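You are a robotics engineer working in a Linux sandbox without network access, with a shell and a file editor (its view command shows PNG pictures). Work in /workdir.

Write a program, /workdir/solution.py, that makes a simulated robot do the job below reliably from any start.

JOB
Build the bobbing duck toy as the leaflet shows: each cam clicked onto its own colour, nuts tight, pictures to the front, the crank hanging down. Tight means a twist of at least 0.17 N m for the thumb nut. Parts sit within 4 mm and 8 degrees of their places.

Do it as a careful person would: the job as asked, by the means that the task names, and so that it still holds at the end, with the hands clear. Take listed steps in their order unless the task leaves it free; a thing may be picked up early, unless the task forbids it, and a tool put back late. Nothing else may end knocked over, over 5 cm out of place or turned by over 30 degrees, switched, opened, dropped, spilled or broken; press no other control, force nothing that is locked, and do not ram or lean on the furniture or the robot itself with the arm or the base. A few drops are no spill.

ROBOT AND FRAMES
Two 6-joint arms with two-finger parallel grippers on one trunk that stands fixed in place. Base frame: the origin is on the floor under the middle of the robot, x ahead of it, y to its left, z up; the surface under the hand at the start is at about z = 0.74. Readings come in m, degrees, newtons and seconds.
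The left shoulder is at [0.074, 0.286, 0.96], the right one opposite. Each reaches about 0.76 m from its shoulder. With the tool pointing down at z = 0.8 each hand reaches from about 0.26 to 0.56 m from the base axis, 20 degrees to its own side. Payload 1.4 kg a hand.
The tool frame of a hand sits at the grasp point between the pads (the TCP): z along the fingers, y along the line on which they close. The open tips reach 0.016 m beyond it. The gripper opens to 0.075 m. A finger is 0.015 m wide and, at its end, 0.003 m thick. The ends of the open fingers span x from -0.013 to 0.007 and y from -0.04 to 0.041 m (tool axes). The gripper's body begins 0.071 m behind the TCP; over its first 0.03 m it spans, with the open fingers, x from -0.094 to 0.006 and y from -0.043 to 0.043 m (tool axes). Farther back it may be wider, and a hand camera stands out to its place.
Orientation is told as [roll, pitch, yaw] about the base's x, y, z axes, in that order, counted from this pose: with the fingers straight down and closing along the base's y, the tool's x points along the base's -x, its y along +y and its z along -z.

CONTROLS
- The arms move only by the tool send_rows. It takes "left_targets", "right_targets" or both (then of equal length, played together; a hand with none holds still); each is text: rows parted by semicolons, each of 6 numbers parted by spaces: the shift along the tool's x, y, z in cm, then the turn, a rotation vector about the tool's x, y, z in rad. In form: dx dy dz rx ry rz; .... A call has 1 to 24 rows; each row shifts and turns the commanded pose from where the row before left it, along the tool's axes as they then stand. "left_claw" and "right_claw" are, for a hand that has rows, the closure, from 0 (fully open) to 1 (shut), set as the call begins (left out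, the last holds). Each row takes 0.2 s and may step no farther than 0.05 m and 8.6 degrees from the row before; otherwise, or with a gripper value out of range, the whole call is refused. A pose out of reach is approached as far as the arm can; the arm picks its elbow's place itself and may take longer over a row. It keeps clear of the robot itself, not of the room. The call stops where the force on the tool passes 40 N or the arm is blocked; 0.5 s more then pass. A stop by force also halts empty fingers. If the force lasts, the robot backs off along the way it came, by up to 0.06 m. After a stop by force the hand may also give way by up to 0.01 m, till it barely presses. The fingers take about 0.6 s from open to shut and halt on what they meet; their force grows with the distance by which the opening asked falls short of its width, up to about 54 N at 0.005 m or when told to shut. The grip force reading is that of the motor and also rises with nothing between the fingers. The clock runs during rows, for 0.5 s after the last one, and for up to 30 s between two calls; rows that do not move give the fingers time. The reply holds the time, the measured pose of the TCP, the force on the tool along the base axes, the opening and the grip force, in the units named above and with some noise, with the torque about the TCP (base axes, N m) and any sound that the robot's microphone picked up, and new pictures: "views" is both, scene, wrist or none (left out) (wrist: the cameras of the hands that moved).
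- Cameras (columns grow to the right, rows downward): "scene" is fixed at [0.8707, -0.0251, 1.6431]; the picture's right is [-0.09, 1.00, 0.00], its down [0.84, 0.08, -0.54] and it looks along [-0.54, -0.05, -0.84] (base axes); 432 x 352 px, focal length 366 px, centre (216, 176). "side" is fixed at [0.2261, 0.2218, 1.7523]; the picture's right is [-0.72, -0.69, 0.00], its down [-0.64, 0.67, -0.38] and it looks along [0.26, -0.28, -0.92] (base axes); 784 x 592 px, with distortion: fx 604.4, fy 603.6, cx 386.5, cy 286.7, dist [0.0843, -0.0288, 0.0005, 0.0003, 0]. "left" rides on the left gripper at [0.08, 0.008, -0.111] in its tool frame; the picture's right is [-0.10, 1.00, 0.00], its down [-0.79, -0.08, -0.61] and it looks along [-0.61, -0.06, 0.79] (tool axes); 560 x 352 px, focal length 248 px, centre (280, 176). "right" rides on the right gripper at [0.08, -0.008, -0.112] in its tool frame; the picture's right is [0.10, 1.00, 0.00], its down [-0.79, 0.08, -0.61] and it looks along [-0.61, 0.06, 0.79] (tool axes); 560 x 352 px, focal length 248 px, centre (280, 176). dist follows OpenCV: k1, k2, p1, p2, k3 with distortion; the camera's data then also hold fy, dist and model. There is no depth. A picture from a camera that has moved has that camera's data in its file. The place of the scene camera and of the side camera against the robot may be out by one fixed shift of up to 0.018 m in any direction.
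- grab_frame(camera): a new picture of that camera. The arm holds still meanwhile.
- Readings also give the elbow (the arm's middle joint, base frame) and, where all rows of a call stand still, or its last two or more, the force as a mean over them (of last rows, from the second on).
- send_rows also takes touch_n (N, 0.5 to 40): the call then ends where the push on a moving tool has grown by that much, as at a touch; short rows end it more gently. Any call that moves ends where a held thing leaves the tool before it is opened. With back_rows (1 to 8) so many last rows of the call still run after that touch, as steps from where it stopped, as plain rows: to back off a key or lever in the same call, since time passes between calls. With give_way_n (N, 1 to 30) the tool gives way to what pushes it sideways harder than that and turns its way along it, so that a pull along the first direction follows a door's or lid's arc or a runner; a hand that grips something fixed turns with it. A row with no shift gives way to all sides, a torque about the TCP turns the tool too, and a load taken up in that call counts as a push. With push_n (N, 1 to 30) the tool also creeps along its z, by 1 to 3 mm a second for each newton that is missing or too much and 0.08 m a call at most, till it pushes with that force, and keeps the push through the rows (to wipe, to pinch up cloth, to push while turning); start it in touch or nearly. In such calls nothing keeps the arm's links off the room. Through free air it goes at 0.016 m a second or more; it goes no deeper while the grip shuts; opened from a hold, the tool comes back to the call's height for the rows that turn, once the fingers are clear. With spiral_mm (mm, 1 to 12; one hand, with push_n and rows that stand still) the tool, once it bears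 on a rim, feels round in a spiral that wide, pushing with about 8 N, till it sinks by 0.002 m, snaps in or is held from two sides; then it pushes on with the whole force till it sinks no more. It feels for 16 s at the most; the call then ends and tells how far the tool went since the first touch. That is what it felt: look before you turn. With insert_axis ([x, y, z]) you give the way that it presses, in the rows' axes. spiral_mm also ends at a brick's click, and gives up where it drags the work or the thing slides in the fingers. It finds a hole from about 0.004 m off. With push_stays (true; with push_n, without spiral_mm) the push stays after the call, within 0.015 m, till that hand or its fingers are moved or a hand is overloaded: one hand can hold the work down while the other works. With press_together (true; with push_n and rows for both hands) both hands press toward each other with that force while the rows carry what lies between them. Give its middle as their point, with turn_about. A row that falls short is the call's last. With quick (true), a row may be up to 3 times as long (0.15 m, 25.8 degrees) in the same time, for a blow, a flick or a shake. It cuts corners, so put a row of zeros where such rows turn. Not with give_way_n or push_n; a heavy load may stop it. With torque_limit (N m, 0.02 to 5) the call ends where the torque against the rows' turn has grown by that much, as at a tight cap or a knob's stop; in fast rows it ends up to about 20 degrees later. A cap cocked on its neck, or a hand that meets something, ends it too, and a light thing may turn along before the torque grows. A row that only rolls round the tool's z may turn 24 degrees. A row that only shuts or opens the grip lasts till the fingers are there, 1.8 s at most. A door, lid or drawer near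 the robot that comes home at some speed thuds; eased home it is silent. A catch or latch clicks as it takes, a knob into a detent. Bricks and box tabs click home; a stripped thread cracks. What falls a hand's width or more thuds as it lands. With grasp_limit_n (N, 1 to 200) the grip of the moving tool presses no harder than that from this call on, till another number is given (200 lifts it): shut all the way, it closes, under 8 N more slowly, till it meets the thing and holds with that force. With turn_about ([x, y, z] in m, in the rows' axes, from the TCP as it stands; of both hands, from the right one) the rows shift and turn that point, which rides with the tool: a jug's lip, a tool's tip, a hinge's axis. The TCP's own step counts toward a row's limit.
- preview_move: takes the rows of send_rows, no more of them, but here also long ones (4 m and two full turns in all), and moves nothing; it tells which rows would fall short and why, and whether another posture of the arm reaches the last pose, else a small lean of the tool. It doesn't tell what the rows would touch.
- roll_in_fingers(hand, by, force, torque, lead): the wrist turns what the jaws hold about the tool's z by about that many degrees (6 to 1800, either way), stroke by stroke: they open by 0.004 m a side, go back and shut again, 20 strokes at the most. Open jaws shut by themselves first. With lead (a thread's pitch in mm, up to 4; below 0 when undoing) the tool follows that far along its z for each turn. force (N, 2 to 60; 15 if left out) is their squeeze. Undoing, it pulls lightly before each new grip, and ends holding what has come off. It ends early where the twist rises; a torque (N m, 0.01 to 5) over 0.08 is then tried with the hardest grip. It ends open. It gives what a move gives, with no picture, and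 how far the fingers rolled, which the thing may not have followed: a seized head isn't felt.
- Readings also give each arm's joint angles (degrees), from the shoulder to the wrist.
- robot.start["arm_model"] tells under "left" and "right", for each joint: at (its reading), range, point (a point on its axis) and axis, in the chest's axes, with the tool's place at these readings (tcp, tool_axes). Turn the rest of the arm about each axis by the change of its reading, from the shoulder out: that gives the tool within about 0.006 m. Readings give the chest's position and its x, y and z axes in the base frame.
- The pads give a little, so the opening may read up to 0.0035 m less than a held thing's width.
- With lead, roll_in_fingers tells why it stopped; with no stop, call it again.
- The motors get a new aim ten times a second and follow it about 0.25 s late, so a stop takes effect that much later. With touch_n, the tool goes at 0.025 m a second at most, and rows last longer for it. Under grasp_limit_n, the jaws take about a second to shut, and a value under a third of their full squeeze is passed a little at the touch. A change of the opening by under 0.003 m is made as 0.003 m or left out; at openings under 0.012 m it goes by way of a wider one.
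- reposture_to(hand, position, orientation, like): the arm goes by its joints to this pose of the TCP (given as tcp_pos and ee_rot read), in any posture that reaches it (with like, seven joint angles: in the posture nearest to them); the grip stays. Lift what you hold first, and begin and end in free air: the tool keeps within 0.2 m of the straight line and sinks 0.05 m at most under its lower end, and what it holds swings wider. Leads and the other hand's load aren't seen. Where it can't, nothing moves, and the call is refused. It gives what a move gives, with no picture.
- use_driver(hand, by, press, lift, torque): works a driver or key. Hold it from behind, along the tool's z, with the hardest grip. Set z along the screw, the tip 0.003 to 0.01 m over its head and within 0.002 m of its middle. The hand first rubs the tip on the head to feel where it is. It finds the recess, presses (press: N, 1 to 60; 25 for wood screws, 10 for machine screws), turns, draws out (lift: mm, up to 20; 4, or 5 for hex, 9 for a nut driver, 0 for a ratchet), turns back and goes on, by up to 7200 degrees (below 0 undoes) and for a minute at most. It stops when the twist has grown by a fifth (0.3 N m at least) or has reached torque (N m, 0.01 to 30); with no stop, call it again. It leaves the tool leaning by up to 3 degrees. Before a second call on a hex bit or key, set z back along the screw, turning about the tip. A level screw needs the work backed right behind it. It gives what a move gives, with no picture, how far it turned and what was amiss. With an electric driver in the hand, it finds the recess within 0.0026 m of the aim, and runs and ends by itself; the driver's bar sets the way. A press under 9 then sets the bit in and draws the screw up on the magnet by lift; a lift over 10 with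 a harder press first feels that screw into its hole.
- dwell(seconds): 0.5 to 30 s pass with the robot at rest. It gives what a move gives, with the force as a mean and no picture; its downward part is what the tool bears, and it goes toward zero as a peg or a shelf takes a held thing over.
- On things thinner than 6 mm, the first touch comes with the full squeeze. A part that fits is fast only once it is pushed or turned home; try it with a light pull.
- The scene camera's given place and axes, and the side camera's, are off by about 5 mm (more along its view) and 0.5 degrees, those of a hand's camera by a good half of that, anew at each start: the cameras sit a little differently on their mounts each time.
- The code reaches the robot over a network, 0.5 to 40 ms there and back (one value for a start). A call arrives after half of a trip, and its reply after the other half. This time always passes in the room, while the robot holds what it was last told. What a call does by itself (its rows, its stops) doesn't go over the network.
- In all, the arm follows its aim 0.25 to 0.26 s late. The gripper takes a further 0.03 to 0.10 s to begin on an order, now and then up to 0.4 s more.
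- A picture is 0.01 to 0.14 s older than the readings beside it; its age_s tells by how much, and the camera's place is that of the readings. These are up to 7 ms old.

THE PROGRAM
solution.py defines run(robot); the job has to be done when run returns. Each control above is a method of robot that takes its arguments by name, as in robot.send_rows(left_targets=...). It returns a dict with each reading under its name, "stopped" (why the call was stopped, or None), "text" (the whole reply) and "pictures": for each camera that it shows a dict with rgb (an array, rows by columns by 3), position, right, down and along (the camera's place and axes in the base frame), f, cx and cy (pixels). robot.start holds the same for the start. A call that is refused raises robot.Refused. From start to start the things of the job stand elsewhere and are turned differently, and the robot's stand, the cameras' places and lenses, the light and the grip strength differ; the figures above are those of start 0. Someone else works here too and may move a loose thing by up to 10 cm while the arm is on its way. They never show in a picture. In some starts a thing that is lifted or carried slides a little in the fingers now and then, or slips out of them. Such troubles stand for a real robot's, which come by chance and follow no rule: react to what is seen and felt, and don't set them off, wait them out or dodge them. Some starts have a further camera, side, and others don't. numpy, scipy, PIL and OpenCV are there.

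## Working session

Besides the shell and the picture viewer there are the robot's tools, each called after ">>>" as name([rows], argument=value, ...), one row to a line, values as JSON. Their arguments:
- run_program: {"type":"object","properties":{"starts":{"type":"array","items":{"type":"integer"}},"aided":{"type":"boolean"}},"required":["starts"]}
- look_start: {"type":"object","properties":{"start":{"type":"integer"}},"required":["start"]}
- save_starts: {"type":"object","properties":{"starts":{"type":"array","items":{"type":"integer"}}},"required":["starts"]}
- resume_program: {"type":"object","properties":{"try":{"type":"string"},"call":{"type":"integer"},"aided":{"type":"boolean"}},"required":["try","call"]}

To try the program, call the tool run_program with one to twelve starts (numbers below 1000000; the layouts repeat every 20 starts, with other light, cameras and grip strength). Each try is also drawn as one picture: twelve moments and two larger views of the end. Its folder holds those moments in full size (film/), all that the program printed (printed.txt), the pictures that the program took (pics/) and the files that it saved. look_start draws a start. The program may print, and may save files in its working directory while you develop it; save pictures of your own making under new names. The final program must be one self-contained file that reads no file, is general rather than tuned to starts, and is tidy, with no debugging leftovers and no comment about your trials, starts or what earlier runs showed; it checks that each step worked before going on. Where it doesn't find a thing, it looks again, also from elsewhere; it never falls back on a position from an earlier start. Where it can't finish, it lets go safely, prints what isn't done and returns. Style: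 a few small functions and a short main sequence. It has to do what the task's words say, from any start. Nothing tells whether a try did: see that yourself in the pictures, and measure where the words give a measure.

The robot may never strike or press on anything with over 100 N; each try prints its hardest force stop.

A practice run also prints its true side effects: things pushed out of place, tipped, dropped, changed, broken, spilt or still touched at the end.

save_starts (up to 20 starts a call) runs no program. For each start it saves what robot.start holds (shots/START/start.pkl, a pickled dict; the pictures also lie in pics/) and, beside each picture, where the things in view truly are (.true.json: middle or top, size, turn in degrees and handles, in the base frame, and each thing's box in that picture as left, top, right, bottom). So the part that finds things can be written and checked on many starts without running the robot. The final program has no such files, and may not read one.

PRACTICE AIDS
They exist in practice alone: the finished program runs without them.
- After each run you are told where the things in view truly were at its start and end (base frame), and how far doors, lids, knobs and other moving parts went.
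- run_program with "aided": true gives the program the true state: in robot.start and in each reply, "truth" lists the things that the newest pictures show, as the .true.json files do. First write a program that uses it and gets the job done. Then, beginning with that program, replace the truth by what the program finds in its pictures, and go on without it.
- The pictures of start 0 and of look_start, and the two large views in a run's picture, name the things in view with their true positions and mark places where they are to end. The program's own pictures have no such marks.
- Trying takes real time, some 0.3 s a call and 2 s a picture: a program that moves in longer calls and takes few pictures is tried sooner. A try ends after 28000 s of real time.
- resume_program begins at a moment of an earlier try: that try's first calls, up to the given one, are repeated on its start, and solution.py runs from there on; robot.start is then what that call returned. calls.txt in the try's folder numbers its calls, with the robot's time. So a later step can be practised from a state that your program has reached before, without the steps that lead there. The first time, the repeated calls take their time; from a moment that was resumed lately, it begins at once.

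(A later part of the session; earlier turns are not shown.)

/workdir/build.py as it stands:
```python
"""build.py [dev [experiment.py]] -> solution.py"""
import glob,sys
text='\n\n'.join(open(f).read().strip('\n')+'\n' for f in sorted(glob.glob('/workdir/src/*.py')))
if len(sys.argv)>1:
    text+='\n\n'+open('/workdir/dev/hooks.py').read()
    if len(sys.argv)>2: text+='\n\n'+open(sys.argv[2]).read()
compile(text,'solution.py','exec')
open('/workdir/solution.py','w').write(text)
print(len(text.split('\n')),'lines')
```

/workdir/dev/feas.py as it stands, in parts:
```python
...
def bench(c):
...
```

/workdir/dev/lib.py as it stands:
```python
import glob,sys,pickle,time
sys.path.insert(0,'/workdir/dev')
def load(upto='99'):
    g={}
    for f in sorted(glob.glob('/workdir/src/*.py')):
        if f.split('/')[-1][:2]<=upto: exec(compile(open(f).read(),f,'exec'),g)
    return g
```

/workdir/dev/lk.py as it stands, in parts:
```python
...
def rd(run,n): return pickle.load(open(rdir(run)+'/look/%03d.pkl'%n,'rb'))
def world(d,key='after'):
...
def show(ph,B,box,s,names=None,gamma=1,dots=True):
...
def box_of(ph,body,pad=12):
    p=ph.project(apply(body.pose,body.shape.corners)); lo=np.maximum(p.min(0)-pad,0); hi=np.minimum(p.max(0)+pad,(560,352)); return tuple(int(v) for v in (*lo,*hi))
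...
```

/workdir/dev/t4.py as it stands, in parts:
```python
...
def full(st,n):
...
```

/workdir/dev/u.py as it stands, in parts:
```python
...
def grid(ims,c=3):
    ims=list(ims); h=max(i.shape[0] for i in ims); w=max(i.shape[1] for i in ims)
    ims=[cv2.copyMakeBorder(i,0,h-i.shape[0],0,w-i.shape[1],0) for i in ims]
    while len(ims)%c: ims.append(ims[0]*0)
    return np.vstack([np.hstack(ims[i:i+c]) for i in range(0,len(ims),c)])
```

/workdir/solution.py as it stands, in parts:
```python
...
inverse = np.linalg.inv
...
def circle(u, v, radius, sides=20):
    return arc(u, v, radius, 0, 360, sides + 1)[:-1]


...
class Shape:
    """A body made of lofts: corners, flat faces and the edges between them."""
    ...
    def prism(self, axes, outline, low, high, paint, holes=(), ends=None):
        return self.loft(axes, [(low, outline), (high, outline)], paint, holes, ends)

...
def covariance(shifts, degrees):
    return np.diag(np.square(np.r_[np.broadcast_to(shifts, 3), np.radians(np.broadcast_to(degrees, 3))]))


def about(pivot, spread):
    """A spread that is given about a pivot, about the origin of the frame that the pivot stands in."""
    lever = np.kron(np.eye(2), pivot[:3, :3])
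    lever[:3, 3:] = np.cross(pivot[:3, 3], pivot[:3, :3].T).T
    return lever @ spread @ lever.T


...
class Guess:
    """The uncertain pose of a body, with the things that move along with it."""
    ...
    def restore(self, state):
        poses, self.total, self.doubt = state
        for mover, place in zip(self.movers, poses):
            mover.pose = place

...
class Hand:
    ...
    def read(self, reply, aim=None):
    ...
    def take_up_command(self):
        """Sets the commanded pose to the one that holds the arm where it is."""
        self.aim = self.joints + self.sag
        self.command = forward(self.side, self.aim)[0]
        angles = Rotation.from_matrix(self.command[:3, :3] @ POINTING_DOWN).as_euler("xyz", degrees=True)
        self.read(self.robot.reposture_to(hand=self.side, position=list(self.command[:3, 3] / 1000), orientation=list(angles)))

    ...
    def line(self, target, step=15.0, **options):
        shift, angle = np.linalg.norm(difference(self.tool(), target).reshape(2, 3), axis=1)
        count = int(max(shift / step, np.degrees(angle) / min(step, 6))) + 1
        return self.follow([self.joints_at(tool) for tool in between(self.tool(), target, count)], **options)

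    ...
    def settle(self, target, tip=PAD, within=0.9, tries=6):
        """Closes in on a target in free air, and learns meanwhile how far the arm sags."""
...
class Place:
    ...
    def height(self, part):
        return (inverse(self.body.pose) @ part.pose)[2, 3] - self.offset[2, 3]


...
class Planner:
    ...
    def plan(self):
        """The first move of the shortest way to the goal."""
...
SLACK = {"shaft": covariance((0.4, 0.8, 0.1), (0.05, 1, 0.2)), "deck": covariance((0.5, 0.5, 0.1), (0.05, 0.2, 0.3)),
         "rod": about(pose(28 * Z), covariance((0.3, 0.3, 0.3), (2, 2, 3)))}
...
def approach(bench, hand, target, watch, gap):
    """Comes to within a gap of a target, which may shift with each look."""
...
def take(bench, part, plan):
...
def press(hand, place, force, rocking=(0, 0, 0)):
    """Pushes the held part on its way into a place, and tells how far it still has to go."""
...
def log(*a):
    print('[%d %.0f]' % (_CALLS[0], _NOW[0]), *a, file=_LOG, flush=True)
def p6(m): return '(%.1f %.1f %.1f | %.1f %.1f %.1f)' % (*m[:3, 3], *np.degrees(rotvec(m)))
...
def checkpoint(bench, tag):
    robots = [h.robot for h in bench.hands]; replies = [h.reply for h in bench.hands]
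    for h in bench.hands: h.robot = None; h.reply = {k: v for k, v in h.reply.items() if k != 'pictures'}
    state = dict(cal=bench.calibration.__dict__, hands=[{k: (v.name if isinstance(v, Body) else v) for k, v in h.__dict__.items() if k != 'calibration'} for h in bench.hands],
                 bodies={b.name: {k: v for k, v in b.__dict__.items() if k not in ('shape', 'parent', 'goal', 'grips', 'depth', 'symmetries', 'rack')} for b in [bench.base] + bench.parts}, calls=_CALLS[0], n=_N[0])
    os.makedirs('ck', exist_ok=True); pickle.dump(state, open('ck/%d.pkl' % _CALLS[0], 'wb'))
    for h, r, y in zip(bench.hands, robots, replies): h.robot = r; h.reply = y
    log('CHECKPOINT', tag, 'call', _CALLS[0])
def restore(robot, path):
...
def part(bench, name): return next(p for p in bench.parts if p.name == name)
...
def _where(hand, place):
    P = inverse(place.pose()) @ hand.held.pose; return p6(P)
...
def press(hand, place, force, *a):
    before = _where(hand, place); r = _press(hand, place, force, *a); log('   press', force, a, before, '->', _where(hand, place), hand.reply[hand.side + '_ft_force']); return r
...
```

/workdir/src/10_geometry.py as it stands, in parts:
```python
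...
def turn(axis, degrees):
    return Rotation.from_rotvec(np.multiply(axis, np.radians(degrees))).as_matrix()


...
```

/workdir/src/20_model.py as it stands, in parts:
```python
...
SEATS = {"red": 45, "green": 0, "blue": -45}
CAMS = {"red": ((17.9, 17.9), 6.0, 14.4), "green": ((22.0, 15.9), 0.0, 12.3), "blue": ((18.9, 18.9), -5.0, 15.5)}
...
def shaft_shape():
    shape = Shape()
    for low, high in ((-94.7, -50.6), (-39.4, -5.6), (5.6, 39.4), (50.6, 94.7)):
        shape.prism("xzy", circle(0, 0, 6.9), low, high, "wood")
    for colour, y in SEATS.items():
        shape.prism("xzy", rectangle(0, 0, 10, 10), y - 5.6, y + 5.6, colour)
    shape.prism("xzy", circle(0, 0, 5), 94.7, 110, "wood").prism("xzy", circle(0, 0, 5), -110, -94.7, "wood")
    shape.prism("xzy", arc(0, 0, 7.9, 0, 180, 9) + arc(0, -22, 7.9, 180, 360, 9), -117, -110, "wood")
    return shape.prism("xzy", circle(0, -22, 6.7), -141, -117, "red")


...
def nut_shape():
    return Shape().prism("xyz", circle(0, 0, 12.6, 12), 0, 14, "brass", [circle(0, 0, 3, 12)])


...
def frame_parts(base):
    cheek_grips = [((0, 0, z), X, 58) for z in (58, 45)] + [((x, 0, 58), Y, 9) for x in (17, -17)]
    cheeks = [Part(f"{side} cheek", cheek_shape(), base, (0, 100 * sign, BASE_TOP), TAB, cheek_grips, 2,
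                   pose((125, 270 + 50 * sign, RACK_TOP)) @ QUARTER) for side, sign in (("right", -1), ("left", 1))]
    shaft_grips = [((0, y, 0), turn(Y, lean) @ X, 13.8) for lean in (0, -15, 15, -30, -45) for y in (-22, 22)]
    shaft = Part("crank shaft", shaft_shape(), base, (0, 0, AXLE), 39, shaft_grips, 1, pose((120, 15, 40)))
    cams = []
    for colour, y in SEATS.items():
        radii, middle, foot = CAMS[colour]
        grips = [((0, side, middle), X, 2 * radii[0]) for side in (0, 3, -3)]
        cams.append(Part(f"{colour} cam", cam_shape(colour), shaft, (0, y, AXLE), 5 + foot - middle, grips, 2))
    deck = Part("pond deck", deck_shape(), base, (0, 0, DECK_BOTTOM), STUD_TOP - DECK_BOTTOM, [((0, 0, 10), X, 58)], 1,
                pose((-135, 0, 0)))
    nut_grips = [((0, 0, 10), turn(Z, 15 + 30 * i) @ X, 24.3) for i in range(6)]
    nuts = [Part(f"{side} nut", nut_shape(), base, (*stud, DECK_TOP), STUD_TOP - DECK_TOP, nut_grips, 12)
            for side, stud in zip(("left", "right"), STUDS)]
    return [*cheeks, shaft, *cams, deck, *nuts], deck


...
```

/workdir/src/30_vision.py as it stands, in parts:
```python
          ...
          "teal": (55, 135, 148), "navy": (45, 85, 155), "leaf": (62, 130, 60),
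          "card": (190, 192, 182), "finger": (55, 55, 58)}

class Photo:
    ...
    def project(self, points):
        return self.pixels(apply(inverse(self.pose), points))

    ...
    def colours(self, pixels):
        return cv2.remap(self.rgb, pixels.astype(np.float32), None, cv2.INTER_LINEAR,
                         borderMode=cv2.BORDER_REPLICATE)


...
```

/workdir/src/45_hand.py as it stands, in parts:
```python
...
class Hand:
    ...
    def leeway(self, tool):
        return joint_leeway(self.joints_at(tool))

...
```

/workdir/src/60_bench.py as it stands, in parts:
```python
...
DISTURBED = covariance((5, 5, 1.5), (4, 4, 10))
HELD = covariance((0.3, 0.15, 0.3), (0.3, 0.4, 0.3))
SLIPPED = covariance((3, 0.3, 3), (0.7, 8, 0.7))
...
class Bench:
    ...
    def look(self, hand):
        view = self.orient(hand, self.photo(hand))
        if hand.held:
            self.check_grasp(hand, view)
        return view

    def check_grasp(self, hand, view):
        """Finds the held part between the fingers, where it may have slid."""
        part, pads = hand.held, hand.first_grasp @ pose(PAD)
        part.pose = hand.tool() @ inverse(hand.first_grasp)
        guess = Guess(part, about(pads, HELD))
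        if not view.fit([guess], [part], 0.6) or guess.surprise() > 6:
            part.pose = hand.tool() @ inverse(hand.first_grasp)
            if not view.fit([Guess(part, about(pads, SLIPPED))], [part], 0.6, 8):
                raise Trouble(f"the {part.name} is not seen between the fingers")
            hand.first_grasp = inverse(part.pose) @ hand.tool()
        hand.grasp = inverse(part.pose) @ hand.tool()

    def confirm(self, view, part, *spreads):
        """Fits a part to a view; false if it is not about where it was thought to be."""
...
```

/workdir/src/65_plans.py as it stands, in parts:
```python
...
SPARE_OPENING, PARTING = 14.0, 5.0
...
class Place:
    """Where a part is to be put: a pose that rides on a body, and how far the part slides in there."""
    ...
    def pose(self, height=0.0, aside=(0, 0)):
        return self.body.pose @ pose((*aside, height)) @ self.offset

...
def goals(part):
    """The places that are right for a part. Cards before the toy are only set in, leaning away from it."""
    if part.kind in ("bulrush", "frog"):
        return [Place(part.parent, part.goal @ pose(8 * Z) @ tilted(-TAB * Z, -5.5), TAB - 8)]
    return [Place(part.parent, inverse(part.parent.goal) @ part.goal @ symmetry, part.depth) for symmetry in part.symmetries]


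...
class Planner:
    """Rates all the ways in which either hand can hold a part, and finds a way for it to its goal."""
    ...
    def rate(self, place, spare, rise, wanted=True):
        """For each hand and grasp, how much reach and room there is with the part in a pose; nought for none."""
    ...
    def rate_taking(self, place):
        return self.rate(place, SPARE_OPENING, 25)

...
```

```bash
cd /workdir; cut -c1-200 runs/029_start0/log.txt | grep -v "fit .* ok\|LOOK\|turn"
```

```text
[120 213] TRIAL IN  shaft 0 tilt 0 bias 0 from (-0.1 0.5 16.8 | 0.1 -0.1 -0.0) to (0.6 0.9 4.8 | 0.1 -0.1 -0.1) [-1.1, 0.0, 1.3]
[121 214]    deeper (0.2 0.3 0.7 | -0.2 0.2 0.1)
[130 228] TRIAL OUT shaft -0 tilt 10 bias -1.3 from (-1.4 0.1 15.7 | -0.0 0.1 -0.0) to (-0.3 0.0 8.2 | 0.2 -0.2 -0.1) [0.5, 1.2, 1.9]
[134 238] TRIAL OUT shaft -0 tilt 0 bias 0 from (0.3 0.6 16.9 | 0.0 0.1 0.3) to (-0.2 0.3 8.2 | 0.1 -0.0 0.2) [0.4, -0.7, 2.4]
[138 247] TRIAL OUT shaft -23 tilt 10 bias -1.3 from (-1.1 0.4 17.5 | 0.1 -0.0 -0.1) to (-0.1 1.5 10.5 | 0.1 -0.3 0.1) [-4.1, -2.1, 3.6]
[142 257] TRIAL OUT shaft -30 tilt 0 bias 0 from (-0.4 -0.3 16.5 | 0.1 0.3 0.3) to (0.5 0.2 7.4 | -0.0 0.0 0.2) [-4.0, -2.6, 2.7]
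[148 270] TRIAL OUT shaft 32 tilt -10 bias 1.3 from (2.1 -0.2 15.9 | -0.2 -0.1 -0.2) to (1.5 0.1 11.7 | 0.2 -0.4 0.0) [6.2, 2.3, 2.2]
[158 284] TRIAL OUT shaft 6 tilt 0 bias 0 from (-0.2 0.2 15.6 | -0.0 0.1 0.1) to (0.7 0.8 11.3 | 0.3 -0.2 0.1) [1.3, 0.3, 4.2]
[165 294] TRIAL OUT shaft -2 tilt 10 bias -1.3 from (-1.2 0.3 15.7 | 0.1 -0.2 0.0) to (-1.2 -0.0 7.9 | 0.1 -0.1 0.0) [1.2, 1.1, 2.2]
[170 304] TRIAL IN  shaft 0 tilt 0 bias 0 from (0.3 0.2 16.4 | -0.1 0.0 0.1) to (-0.1 -0.1 5.4 | -0.1 -0.1 0.1) [0.4, 0.5, 2.0]
[171 306]    deeper (-0.2 -0.1 2.8 | 0.1 -0.3 0.1)
[181 321] TRIAL OUT shaft -1 tilt 10 bias -1.3 from (-1.5 -0.4 16.4 | -0.0 0.1 -0.1) to (-0.8 -0.6 7.7 | 0.1 0.0 -0.1) [0.6, 0.1, 2.2]
[186 331] TRIAL OUT shaft -8 tilt 0 bias 0 from (-0.6 -0.1 15.5 | -0.1 0.1 -0.0) to (0.1 0.7 10.9 | 0.0 -0.1 -0.0) [-2.8, -1.8, 3.6]
[190 340] TRIAL IN  shaft 15 tilt -10 bias 1.3 from (1.7 0.2 17.7 | 0.3 -0.1 -0.1) to (1.5 0.0 6.9 | 0.3 0.0 -0.2) [1.1, 0.3, 1.7]
[191 343]    deeper (0.1 0.7 3.0 | 0.2 -0.3 0.3)
[197 356] TRIAL OUT shaft 11 tilt 0 bias 0 from (0.6 -0.1 17.6 | 0.1 -0.1 -0.2) to (0.2 -0.4 8.3 | 0.1 0.0 -0.1) [1.5, 0.3, 3.8]
[200 362] SHORT ['right hand out of reach, approached as far as the arm can: row 6 (row 6: joint 4 at its end (1 is at the shoulder); short by 0.007 m and 4.0 degrees)']
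[202 363] SHORT ['right hand out of reach, approached as far as the arm can: row 1 (row 1: joint 4 at its end (1 is at the shoulder); short by 0.003 m and 2.0 degrees)']
[204 365] SHORT ['right hand out of reach, approached as far as the arm can: row 1 (row 1: joint 4 at its end (1 is at the shoulder); short by 0.005 m and 3.0 degrees)']
[206 366] SHORT ['right hand out of reach, approached as far as the arm can: row 1 (row 1: joint 4 at its end (1 is at the shoulder); short by 0.013 m and 6.0 degrees)']
[208 368] SHORT ['right hand out of reach, approached as far as the arm can: row 1 (row 1: joint 4 at its end (1 is at the shoulder); short by 0.012 m and 6.0 degrees)']
[210 369] SHORT ['right hand out of reach, approached as far as the arm can: row 1 (row 1: joint 4 at its end (1 is at the shoulder); short by 0.012 m and 5.0 degrees)']
[212 371] SHORT ['right hand out of reach, approached as far as the arm can: row 1 (row 1: joint 4 at its end (1 is at the shoulder); short by 0.01 m and 5.0 degrees)']
[214 375] TRIAL IN  shaft 42 tilt -10 bias 1.3 from (-4.3 -2.2 7.8 | 2.8 -4.4 1.1) to (-3.9 -0.1 6.9 | 4.7 -4.3 1.6) [-3.1, -1.2, 3.4]
[215 379]    deeper (-18.1 -6.1 -6.9 | 8.3 -8.5 2.9)
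[218 386]    fit crank shaft NO 0.50/160 (0.0 0.0 0.0 | 0.0 0.0 0.0) s0
[226 400] TRIAL OUT shaft 16 tilt 0 bias 0 from (6.1 -1.7 17.2 | 2.0 -5.0 -1.0) to (6.3 -0.4 17.0 | 2.8 -5.7 -1.1) [-0.9, -3.0, 7.8]
[237 415] TRIAL OUT shaft -6 tilt 10 bias -1.3 from (11.3 -3.8 16.6 | 0.7 -5.5 -0.8) to (19.2 -2.2 11.7 | 0.6 -7.0 -1.1) [-1.3, -5.1, 8.0]
[248 433] TRIAL IN  shaft -14 tilt 0 bias 0 from (22.7 -2.1 12.0 | -0.3 -7.2 -2.1) to (25.6 7.5 0.3 | 1.2 -7.9 -1.6) [0.7, -2.8, 3.3]
[250 439]    deeper (27.5 13.7 -1.1 | 2.4 -8.2 -1.2)
[253 447]    fit crank shaft NO 0.13/183 (0.0 0.0 0.0 | 0.0 0.0 0.0) s0
[262 463] TRIAL IN  shaft -42 tilt 10 bias -1.3 from (10.2 17.3 10.3 | 2.7 -4.9 -1.5) to (17.9 20.9 2.1 | 3.5 -5.8 -2.3) [-0.6, 0.2, 0.2]
[264 470]    deeper (30.2 25.1 -0.6 | 4.0 -7.2 -4.1)
[277 494] TRIAL OUT shaft -2 tilt 0 bias 0 from (9.2 9.2 16.2 | 3.1 -3.5 -1.1) to (13.9 12.4 16.4 | 3.9 -4.1 -0.9) [-4.4, -4.3, 7.5]
[288 510] TRIAL IN  shaft 10 tilt -10 bias 1.3 from (17.0 11.0 11.0 | 3.2 -4.3 -0.2) to (15.2 9.8 -5.9 | 2.7 -3.6 -0.2) [-3.1, -3.3, -0.2]
[289 514]    deeper (13.6 6.7 -8.9 | 3.1 -3.8 -0.2)
[292 522]    fit crank shaft NO 0.17/199 (0.0 0.0 0.0 | 0.0 0.0 0.0) s0
[301 537] TRIAL IN  shaft -30 tilt 0 bias 0 from (13.7 13.6 3.5 | 2.0 -4.4 -1.3) to (16.1 16.2 -6.2 | 2.7 -4.6 -1.2) [1.3, 1.5, -0.7]
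[302 542]    deeper (18.4 19.1 -7.0 | 3.2 -5.0 -1.3)
[313 563] TRIAL IN  shaft -10 tilt 10 bias -1.3 from (9.5 8.5 7.7 | 2.3 -3.1 -0.2) to (12.4 10.6 -4.4 | 2.7 -3.5 -0.3) [1.8, 1.7, 0.0]
[314 568]    deeper (15.1 15.3 -8.4 | 3.2 -3.6 -0.1)
[317 575]    fit crank shaft NO 0.16/163 (0.0 0.0 0.0 | 0.0 0.0 0.0) s0
[326 593] TRIAL IN  shaft -41 tilt 0 bias 0 from (20.8 21.1 3.2 | 2.5 -5.6 -1.8) to (28.5 24.6 -5.5 | 3.5 -6.9 -2.9) [1.4, 2.2, 2.0]
[328 602]    deeper (30.7 24.4 -9.1 | 3.3 -7.0 -3.2)
[332 612]    fit crank shaft NO 0.20/160 (0.0 0.0 0.0 | 0.0 0.0 0.0) s0
[341 628] TRIAL IN  shaft 41 tilt -10 bias 1.3 from (-17.2 -1.1 -4.3 | 5.7 -3.6 0.3) to (-9.0 2.9 -17.6 | 5.9 -3.7 0.5) [3.0, 1.5, 1.3]
[343 634]    deeper (-20.4 -7.4 -46.7 | 6.3 -6.8 0.7)
[347 645]    fit crank shaft NO 0.27/237 (0.0 0.0 0.0 | 0.0 0.0 0.0) s0
[356 663] TRIAL IN  shaft -30 tilt 0 bias 0 from (16.0 17.5 3.4 | 1.4 -6.3 -0.1) to (21.5 18.5 -7.3 | 2.0 -7.4 -0.0) [0.0, 1.4, -2.3]
[358 670]    deeper (21.8 17.8 -10.5 | 2.1 -7.0 0.1)
[361 678]    fit crank shaft NO 0.18/179 (0.0 0.0 0.0 | 0.0 0.0 0.0) s0
[370 695] TRIAL IN  shaft -42 tilt 10 bias -1.3 from (17.7 15.1 9.9 | 1.9 -6.1 -0.6) to (20.5 14.0 -4.3 | 1.9 -6.2 -0.5) [-1.2, -0.7, 0.0]
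[372 702]    deeper (25.6 17.0 -11.8 | 1.7 -6.9 -0.4)
[376 710]    fit crank shaft NO 0.20/166 (0.0 0.0 0.0 | 0.0 0.0 0.0) s0
[376 710] END real 949 cpu 36
```

```bash
cd /workdir/dev; cat feas.py
```

```text
from lib import *
G=load('69'); globals().update(G)
np.set_printoptions(precision=1,suppress=True,linewidth=200)
def bench(c):
    init=Hand.__init__
    def fake(self,robot,side,cal): self.side,self.calibration,self.held,self.sag=side,cal,None,0
    Hand.__init__=fake; b=Bench(None); Hand.__init__=init
    b.calibration.kit=pose((*c,749)); B={p.name:p for p in b.parts}
    for c,y in(('red',-335),('blue',-270),('green',-205)): B[c+' cam'].pose=pose((50,y,CAMS[c][2]-CAMS[c][1]))
    B['left nut'].pose=pose((-135,-225,0)); B['right nut'].pose=pose((-135,-305,0))
    for c,p in zip(SEATS,((-35,-201),(-55,-273),(-35,-345))): B[c+" cam's duck"].pose=pose((*p,0))
    return b,B
centres=[(359,-110),(359,-60),(359,90),(409,-60),(409,40),(459,-60),(459,-10)]
def describe(b,p,pl):
    h=pl.hand; t0,t1=p.pose@pl.approach,pl.place.pose()@pl.grasp; R=b.relief(p)
    return '%s%s w%2d t%2d L%2d/%2d c%d/%d'%(h.side[0],'*' if pl.place.body is b.mat else ' ',pl.width,np.degrees(np.arccos(-t0[2,2].clip(-1,1))),min(99,h.leeway(t0)),h.leeway(shifted(t1,(pl.place.depth+8)*Z)),min(9,R.clearance(apply(t0,gripper_cloud(round(min(75,pl.width+14)))))),min(9,R.clearance(apply(t1,gripper_cloud(round(min(75,pl.width+6)))))))
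if __name__=='__main__':
    print(centres); W=[bench(c) for c in centres]
    for k in range(len(W[0][0].parts)):
        out=[]; t=time.time()
        for b,B in W:
            p=b.parts[k]
            if len(sys.argv)<2 or p.kind in sys.argv[1:]:
                try: out.append(describe(b,p,Planner(b,p).plan()))
                except (Trouble,ValueError): out.append('none'.ljust(23))
            p.pose=p.goal; p.mounted=True
        if out: print('%-12s'%p.name[:12].replace("cam's",''),'|'.join(out),'%.0fs'%(time.time()-t),flush=True)
```

```bash
cd /workdir/dev; cat > t9.py <<'E'
from feas import *
for c in centres:
    b,B=bench(c)
    for p in b.parts[:3]: p.pose=p.goal; p.mounted=True
    out=[]
    for p in b.parts[3:6]:
        radii,middle,foot=CAMS[p.name.split()[0]]
        for grips in ([((0,0,middle),X,2*radii[0])],[((0,0,middle+radii[1]-4),Y,10)]):
            p.grips=grips; P=Planner(b,p); st=P.rate_taking(p.pose)[1]; best=None
            for pl in goals(p):
                T=np.arange(-35,36,5); ok=[]
                for t in T:
                    q=Place(pl.body,pose(rotation=turn(Y,t))@pl.offset,pl.depth)
                    tools=pl.body.pose@pose(rotation=turn(Y,t))@pose((pl.depth+5)*Z)@pl.offset@P.grasps
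                    ok.append((P.rate(q.pose(),PARTING,0)[1]>0)&(b.hands[1].leeway(tools)>0))
                ok=np.array(ok)&(st>0)
                for i in range(ok.shape[1]):
                    if ok[7,i]:
                        lo=hi=7
                        while lo>0 and ok[lo-1,i]: lo-=1
                        while hi<14 and ok[hi+1,i]: hi+=1
                        sc=min(-T[lo],T[hi])+0.1*(T[hi]-T[lo])
                        if best is None or sc>best[0]: best=(sc,T[lo],T[hi],np.degrees(np.arccos(-P.grasps[i][2,2])))
            out.append('%s %3d..%2d l%2d'%('XY'[grips[0][2]==10],*best[1:]) if best else 'none')
        p.pose=p.goal; p.mounted=True
    print(c,' | '.join(out))
E
python3 t9.py
```

```text
(359, -110) X -35..35 l29 | Y -30..35 l29 | X -35..35 l39 | Y -10..10 l 0 | X -35..30 l19 | none
(359, -60) X -35..35 l29 | Y -30..35 l29 | X -35..35 l39 | Y -10..10 l 0 | X -35..30 l19 | none
(359, 90) X -35..15 l29 | Y -20..20 l39 | X -35..35 l39 | none | X -35..25 l19 | none
(409, -60) X -35..25 l29 | Y -30..30 l29 | X -35..35 l39 | Y -10..10 l 0 | X -35..25 l19 | none
(409, 40) X -35..15 l29 | Y -20..20 l39 | X -35..30 l39 | none | X -35..20 l19 | none
(459, -60) X -35..15 l29 | Y -20..30 l39 | X -35..25 l39 | Y -10.. 0 l 0 | X -35..15 l19 | none
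(459, -10) X -35..10 l29 | Y -20..20 l39 | X -35..20 l39 | none | X -35..15 l19 | none
```

```bash
cd /workdir/dev; grep -A2 "LOOK 3[23]\|LOOK 4[23]" ../runs/028_start0/log.txt | grep fit; python3 - <<'E'
from lk import *
ims=[]
for dots in (False,True):
  for n,nm in ((31,'green cam'),(33,'green cam'),(43,'blue cam')):
    d=rd(28,n); ph,B=world(d)
    box=box_of(ph,B[nm],10); s=min(420/(box[2]-box[0]),330/(box[3]-box[1]))
    ims.append(show(ph,B,box,s,[nm],dots=dots))
cv2.imwrite('/workdir/tmp/a.png',grid(ims,3))
ims=[]
for n in range(55,61):
    d=rd(28,n); ph,B=world(d); nm='right nut' if n<58 else 'left nut'
    box=box_of(ph,B[nm],10); s=min(300/(box[2]-box[0]),300/(box[3]-box[1]))
    ims.append(show(ph,B,box,s,[nm],dots=False))
cv2.imwrite('/workdir/tmp/b.png',grid(ims,3))
E
```

```text
[139 240]    fit green cam NO 0.59/78 (0.0 0.0 0.0 | 0.0 0.0 0.0) s0
[139 240]    fit green cam ok 0.88/75 (0.5 0.6 1.3 | -1.4 -0.7 1.0) s2
[141 243]    fit green cam ok 0.86/76 (0.0 -0.0 -0.0 | 0.0 -0.1 0.1) s0
[200 326]    fit blue cam ok 0.86/75 (0.1 0.3 0.2 | -0.2 0.0 0.0) s2
[203 331]    fit blue cam ok 0.88/75 (0.0 0.3 0.2 | -0.2 0.0 -0.0) s1
```

View /workdir/tmp/a.png

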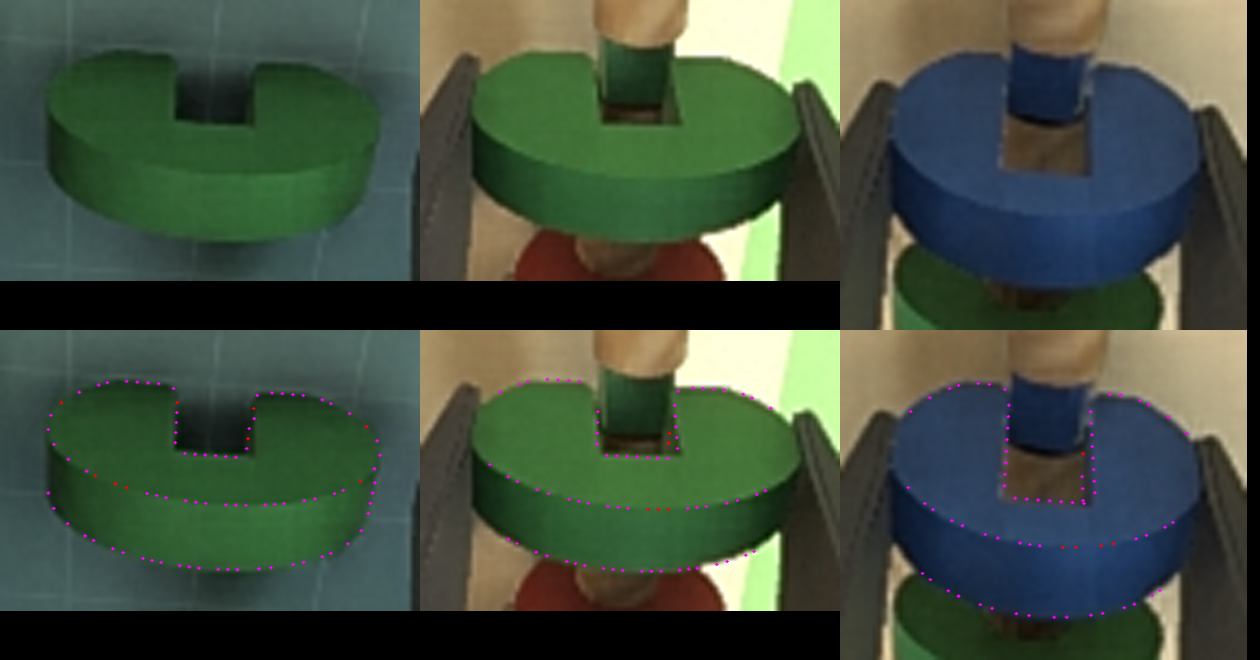

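View /workdir/tmp/b.png

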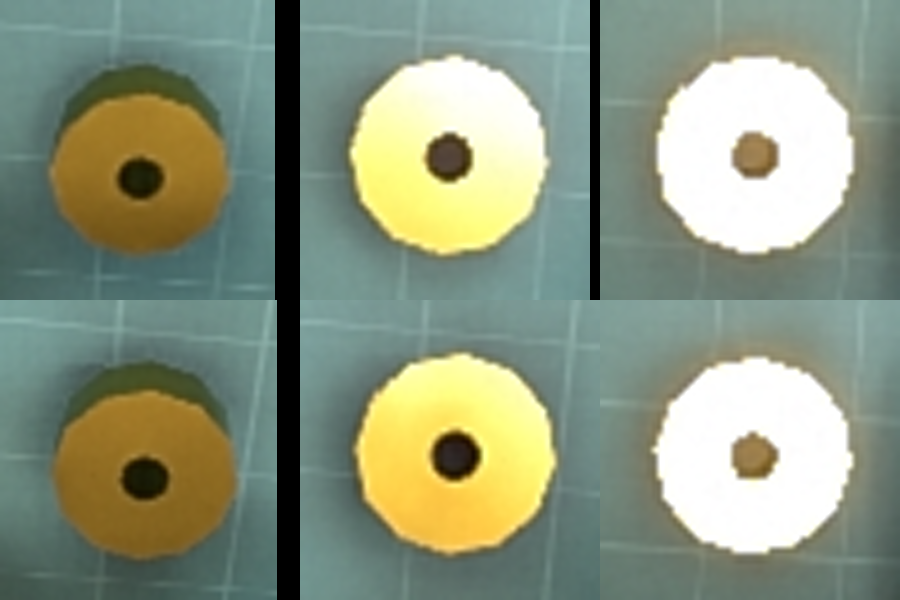

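```bash
cd /workdir/dev; python3 - <<'E'
from lk import *
for n in (56,57,59,60):
    d=rd(28,n); ph,B=world(d); nm='right nut' if n<58 else 'left nut'; c=B[nm].pose[:3,3]
    A=np.radians(np.arange(0,360,2)); R=np.arange(9,16,0.05)
    P=c+np.stack([np.cos(A)[:,None]*R,np.sin(A)[:,None]*R,np.full((len(A),len(R)),14.)],-1)
    col=ph.colours(ph.project(P.reshape(-1,3)).reshape(len(A),len(R),2))[...,0]
    t=(col-col[:,-1:])/(col[:,:1]-col[:,-1:]); r=9+0.05*t.clip(0,1).sum(1)
    F=np.fft.rfft(r)/len(r)*2; print(n,'r %.2f'%r.mean(),'shift',np.round([F[1].real,-F[1].imag],2),{k:round(abs(F[k]),2) for k in range(8,25) if abs(F[k])>0.04}, [round(np.degrees(-np.angle(F[k]))/k,1) for k in (12,14,16)])
ims=[]
for n in (54,55,58):
    d=rd(28,n); ph,B=world(d)
    for nm in ('right nut','left nut'):
        box=box_of(ph,B[nm],8)
        if box[2]-box[0]>20 and box[3]-box[1]>20: s=min(250/(box[2]-box[0]),250/(box[3]-box[1])); ims.append(show(ph,B,box,s,[nm],dots=True))
cv2.imwrite('/workdir/tmp/b.png',grid(ims,6))
E
```

```text
56 r 12.56 shift [-0.12 -0.26] {10: np.float32(0.05), 12: np.float32(0.16), 24: np.float32(0.05)} [np.float32(-0.3), np.float32(11.4), np.float32(-2.2)]
57 r 12.84 shift [-0.06 -0.35] {8: np.float32(0.05), 9: np.float32(0.04), 11: np.float32(0.06), 12: np.float32(0.16), 16: np.float32(0.06), 20: np.float32(0.06)} [np.float32(-0.5), np.float32(1.7), np.float32(9.1)]
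59 r 12.47 shift [-0.16  0.1 ] {12: np.float32(0.17)} [np.float32(-0.2), np.float32(6.0), np.float32(1.8)]
60 r 12.83 shift [-0.1 -0. ] {11: np.float32(0.04), 12: np.float32(0.14), 15: np.float32(0.04), 16: np.float32(0.04), 20: np.float32(0.06), 21: np.float32(0.04), 24: np.float32(0.05)} [np.float32(-0.0), np.float32(-4.2), np.float32(0.0)]
```

View /workdir/tmp/b.png

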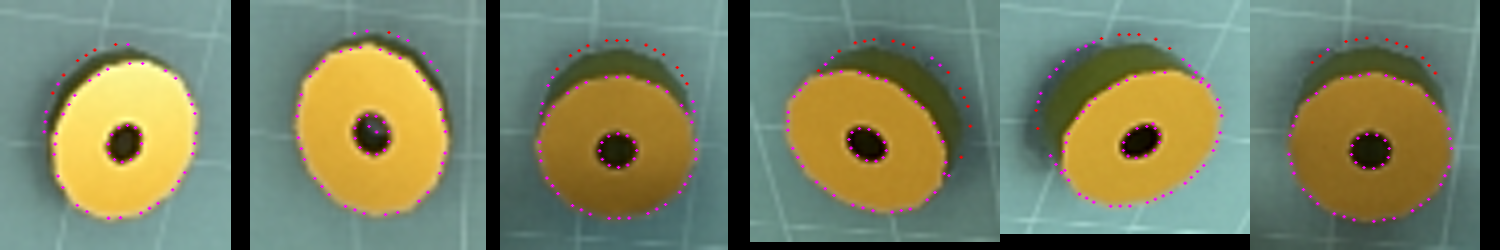

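```bash
cd /workdir; python3 - <<'E'
p='src/20_model.py'; s=open(p).read()
s=s.replace('''    return Shape().prism("xyz", circle(0, 0, 12.6, 12), 0, 14, "brass", [circle(0, 0, 3, 12)])''',
'''    shape = Shape().prism("xyz", circle(0, 0, 6.5, 12), 0, 4, "olive")
    return shape.prism("xyz", circle(0, 0, 12.85, 12), 4, 14, "olive", [circle(0, 0, 3.1, 12)], ("olive", "brass"))''')
s=s.replace("turn(Z, 15 + 30 * i) @ X, 24.3)","turn(Z, 15 + 30 * i) @ X, 25)")
s=s.replace("    for colour, y in SEATS.items():\n        radii, middle, foot","    for colour, y in reversed(SEATS.items()):\n        radii, middle, foot")
open(p,'w').write(s)
p='src/30_vision.py'; s=open(p).read()
s=s.replace('''"card": (190, 192, 182),''','''"olive": (105, 125, 65), "card": (190, 192, 182),''')
open(p,'w').write(s)
p='src/60_bench.py'; s=open(p).read()
s=s.replace("HELD = covariance((0.3, 0.15, 0.3), (0.3, 0.4, 0.3))","HELD = covariance((0.5, 0.15, 0.5), (0.4, 0.8, 0.4))\nROLLED = covariance(0, (0, 1.5, 0))")
s=s.replace("guess = Guess(part, about(pads, HELD))","guess = Guess(part, about(pads, HELD) + ROLLED * (part.kind in (\"cam\", \"shaft\")))")
open(p,'w').write(s)
E
cat > exp/e12.py <<'E'
def experiment(robot):
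    b=restore(robot,'/workdir/runs/028_start0/ck/265.pkl'); L,R=b.hands
    p=part(b,'right nut'); plan=Planner(b,p).plan(); take(b,p,plan); h=plan.hand; place=plan.place
    approach(b,h,lambda: place.pose(place.depth+6)@h.grasp,lambda v: b.confirm(v,part(b,'pond deck'),SLACK['deck']),1)
    h.settle(place.pose(place.depth+5)@h.grasp); checkpoint(b,'over')
    h.line(place.pose(2)@h.grasp,1); log(_where(h,place),h.reply['right_ft_force'])
    press(h,place,3); b.look(h); press(h,place,6)
    for k in range(3):
        r=robot.roll_in_fingers(hand='right',by=360,force=20,torque=0.25,lead=1.0); h.read(r); log(_where(h,place),[l for l in r['text'].split('\n') if not l.startswith(('left','chest','right_j','right_el'))])
        h.held=None; h.take_up_command(); v=b.look(h); p.pose=place.pose(place.height(p)); b.confirm(v,p,covariance((.7,.7,3),(1,1,10))); log('nut',p6(inverse(place.pose())@p.pose)); h.held=p
E
python3 build.py dev exp/e12.py && python3 -c "import runpy; runpy.run_path('solution.py')"
```

```text
1774 lines
```

>>> resume_program(try="028_start0", call=265)

```text
start 0: the program ran to its end; ended at 631 s after 35 calls; force stops 0; side effects: cheek is still touched; toy nut is still touched; picture: runs/030_start0/film.png
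truly, at the start (base frame, m): side cheek middle [0.534, 0.26, 0.792], turned -90.0 degrees; side cheek middle [0.534, 0.16, 0.792], turned -90.0 degrees; crankshaft middle [0.529, -0.061, 0.778], turned -90.0 degrees; pond deck middle [0.274, -0.06, 0.757], turned -90.0 degrees; push rod middle [0.534, -0.27, 0.789], turned -90.0 degrees; rod duck middle [0.374, -0.259, 0.765], turned -90.0 degrees; push rod middle [0.534, -0.33, 0.789], turned -90.0 degrees; rod duck middle [0.368, -0.314, 0.765], turned 160.0 degrees; push rod middle [0.534, -0.39, 0.789], turned -90.0 degrees; rod duck middle [0.374, -0.403, 0.765], turned -90.0 degrees; teal wave crest middle [0.399, 0.23, 0.767], turned -90.0 degrees; blue wave crest middle [0.464, 0.23, 0.772], turned -90.0 degrees; bulrush middle [0.329, 0.275, 0.793], turned -90.0 degrees; bulrush middle [0.329, 0.145, 0.793], turned -90.0 degrees; card frog middle [0.329, 0.21, 0.774], turned -90.0 degrees; red cam middle [0.459, -0.395, 0.765], turned -90.0 degrees
truly, at the end (base frame, m): side cheek middle [0.428, 0.042, 0.796], turned 178.0 degrees; side cheek middle [0.42, -0.158, 0.797], turned 179.0 degrees; crankshaft middle [0.424, -0.074, 0.793], turned -92.0 degrees; pond deck middle [0.274, -0.062, 0.757], turned -90.0 degrees; push rod middle [0.534, -0.27, 0.789], turned -90.0 degrees; rod duck middle [0.374, -0.259, 0.765], turned -90.0 degrees; push rod middle [0.534, -0.33, 0.789], turned -90.0 degrees; rod duck middle [0.368, -0.314, 0.765], turned 160.0 degrees; push rod middle [0.534, -0.39, 0.789], turned -90.0 degrees; rod duck middle [0.374, -0.403, 0.765], turned -90.0 degrees; teal wave crest middle [0.399, 0.23, 0.767], turned -90.0 degrees; blue wave crest middle [0.464, 0.23, 0.772], turned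 -90.0 degrees; bulrush middle [0.329, 0.275, 0.793], turned -90.0 degrees; bulrush middle [0.329, 0.145, 0.793], turned -90.0 degrees; card frog middle [0.329, 0.21, 0.774], turned -90.0 degrees; red cam middle [0.425, -0.013, 0.811], turned -92.0 degrees
```

```bash
cd /workdir; cut -c1-900 runs/030_start0/log.txt; head -3 runs/028_start0/calls.txt
```

```text
[265 0] take right nut right w25 lean 0 leeway 30
[268 425] LOOK 55 r (0.9 -1.6 -0.0 | 0.1 -0.4 -0.1) 0.98/784 0.81/72 1.00/81  
[268 425]    fit right nut ok 0.93/65 (0.1 -0.3 -0.0 | 0.0 0.0 0.2) s0
[271 428] LOOK 56 r (0.1 0.1 -0.0 | 0.1 -0.0 0.1) 0.96/773 0.81/80 0.95/43  
[271 428]    fit right nut NO 0.20/70 (0.0 0.0 0.0 | 0.0 0.0 0.0) s0
[271 428]    fit right nut ok 0.87/65 (-5.3 -6.3 -1.5 | 0.7 0.2 -1.9) s2
[277 435] take -> width 23.2/23.2 grasp off (-0.9 -0.0 2.0 | 0.0 -0.3 0.0)
[280 446] LOOK 57 r (-3.7 0.2 -0.9 | -1.1 -0.0 -0.1) 0.91/899 0.97/196 0.83/156 base(1.5 0.2 0.0 | -0.0 0.0 -0.0) 
[280 446]    fit right nut ok 0.71/51 (-0.0 0.1 -0.2 | -0.1 -0.1 0.0) s1
[280 446]    fit pond deck NO 0.29/364 (0.0 0.0 0.0 | 0.0 0.0 0.0) s0
[283 449] LOOK 58 r (-0.4 0.5 0.1 | -0.1 -0.1 0.1) 0.92/892 0.97/201 0.90/177  
[283 449]    fit right nut ok 0.91/52 (0.0 0.1 -0.2 | -0.1 -0.1 0.0) s1
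[283 449]    fit pond deck NO 0.43/360 (0.0 0.0 0.0 | 0.0 0.0 0.0) s0
[287 452] CHECKPOINT over call 287
[288 455] (0.9 -0.5 3.8 | -0.1 -0.3 0.2) [0.2, 1.4, 4.7]
[289 456]    press 3 () (0.9 -0.5 3.8 | -0.1 -0.3 0.2) -> (1.1 -0.6 3.9 | -0.1 -0.2 0.2) [-4.2, -1.6, 3.1]
[290 457] LOOK 59 r (-0.1 0.0 -0.1 | -0.0 -0.0 -0.0) 0.90/886 0.97/187 0.95/187  
[290 457]    fit right nut ok 0.86/51 (0.0 0.1 -0.2 | -0.3 -0.2 0.0) s1
[291 458]    press 6 () (0.5 -1.1 3.9 | 0.2 -0.1 0.4) -> (0.3 -1.6 3.7 | 0.2 0.3 0.3) [-0.2, 0.2, 8.8]
[292 532] (2.2 -2.3 -19.0 | -2.9 1.1 126.0) ['time: 531.9', 'right_tcp_pos: [0.4389, -0.1391, 0.8519]', 'right_ee_rot: [-2.0, -1.9, -99.7]', 'right_ft_force: [-1.8, -1.3, 0.3]', 'right_mean force: [-1.24, -0.54, 0.52]', 'right_wrist_torque: [-0.01, -0.03, -0.03]', 'right_gripper_width: 0.0751', 'right_finger_force: 0.0', 'fingers rolled: 213.0', 'strokes: 5']
[294 533] LOOK 60 r (1.4 -1.7 0.8 | 0.4 -0.2 -0.2) 0.77/675 1.00/58 0.73/48  
[294 533]    fit right nut NO 0.00/0 (0.0 0.0 0.0 | 0.0 0.0 0.0) s0
[294 533] nut (0.0 0.0 -19.0 | 0.0 0.0 0.0)
[295 600] (0.2 -2.4 -37.3 | -0.9 2.8 138.2) ['time: 600.0', 'right_tcp_pos: [0.4391, -0.1363, 0.8326]', 'right_ee_rot: [-0.9, -0.7, -87.4]', 'right_ft_force: [1.1, -0.1, 0.2]', 'right_mean force: [0.83, 0.33, 1.35]', 'right_wrist_torque: [0.03, 0.06, 0.01]', 'right_gripper_width: 0.0745', 'right_finger_force: 0.0', 'fingers rolled: 3.0', 'strokes: 3']
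[297 602] LOOK 61 r (0.6 -0.4 0.2 | 0.1 -0.1 0.0) 0.77/674 0.95/79 0.33/15 base(-0.6 -0.4 0.0 | 0.0 -0.0 -0.1) 
[297 602]    fit right nut NO 0.00/0 (0.0 0.0 0.0 | 0.0 0.0 0.0) s0
[297 602] nut (0.0 0.0 -37.3 | 0.0 0.0 -0.0)
[298 629] STOPPED roll_in_fingers the arm has no room for the strokes
[298 629] (-1.0 1.4 -43.1 | -0.3 3.3 125.9) ['time: 629.1', 'right_tcp_pos: [0.4405, -0.1392, 0.8265]', 'right_ee_rot: [-0.4, -0.3, -99.8]', 'right_ft_force: [1.3, 1.1, -0.2]', 'right_wrist_torque: [-0.06, -0.13, 0.04]', 'right_gripper_width: 0.0232', 'right_finger_force: 16.3', 'fingers rolled: 3.0', 'strokes: 3', 'stopped: the arm has no room for the strokes']
[300 631] LOOK 62 r (-0.5 1.0 0.0 | 0.0 -0.0 0.2) 0.74/671 0.99/86 0.76/46 base(0.0 -1.1 0.0 | 0.0 -0.0 0.1) 
[300 631]    fit right nut NO 0.00/0 (0.0 0.0 0.0 | 0.0 0.0 0.0) s0
[300 631] nut (0.0 0.0 -43.1 | -0.0 0.0 0.0)
[300 631] END real 427 cpu 6
1 0.8 s reposture_to
2 1.5 s reposture_to
3 6.4 s send_rows
```

```bash
cd /workdir; python3 - <<'E'
import cv2
im=cv2.imread('runs/030_start0/film.png'); print(im.shape); cv2.imwrite('tmp/a.png',im[:600])
E
cd dev; python3 - <<'E'
from lk import *
ims=[]
for n in (55,56,58):
    d=rd(30,n); ph,B=world(d); ims.append(show(ph,B,(100,0,460,352),1.2,['right nut']))
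cv2.imwrite('/workdir/tmp/b.png',grid(ims,3))
E
cd ..; sed -n '236,246p;263,272p' runs/028_start0/calls.txt | tr '\n' ';'; echo; sed -n '236,246p;263,272p' runs/030_start0/calls.txt| tr '\n' ';'
```

```text
(1000, 1280, 3)
236 379.0 s send_rows;237 382.1 s send_rows;238 382.9 s send_rows;239 384.7 s send_rows;240 385.5 s send_rows;241 387.1 s send_rows;242 387.9 s send_rows;243 389.0 s send_rows;244 390.8 s send_rows;245 394.1 s send_rows;246 394.9 s send_rows;263 416.9 s send_rows;264 417.6 s send_rows;265 418.4 s send_rows;266 423.3 s send_rows;267 424.1 s send_rows;268 427.0 s send_rows;269 427.7 s send_rows;270 433.1 s send_rows;271 433.8 s send_rows;272 439.1 s send_rows;
236 379.0 s send_rows;237 382.1 s send_rows;238 382.9 s send_rows;239 384.7 s send_rows;240 385.5 s send_rows;241 387.1 s send_rows;242 387.9 s send_rows;243 389.0 s send_rows;244 391.2 s send_rows;245 394.7 s send_rows;246 395.4 s send_rows;263 417.1 s send_rows;264 417.9 s send_rows;265 418.6 s send_rows;266 420.1 s send_rows;267 424.2 s send_rows;268 424.9 s send_rows;269 426.1 s send_rows;270 427.4 s send_rows;271 428.2 s send_rows;272 430.2 s send_rows;
```

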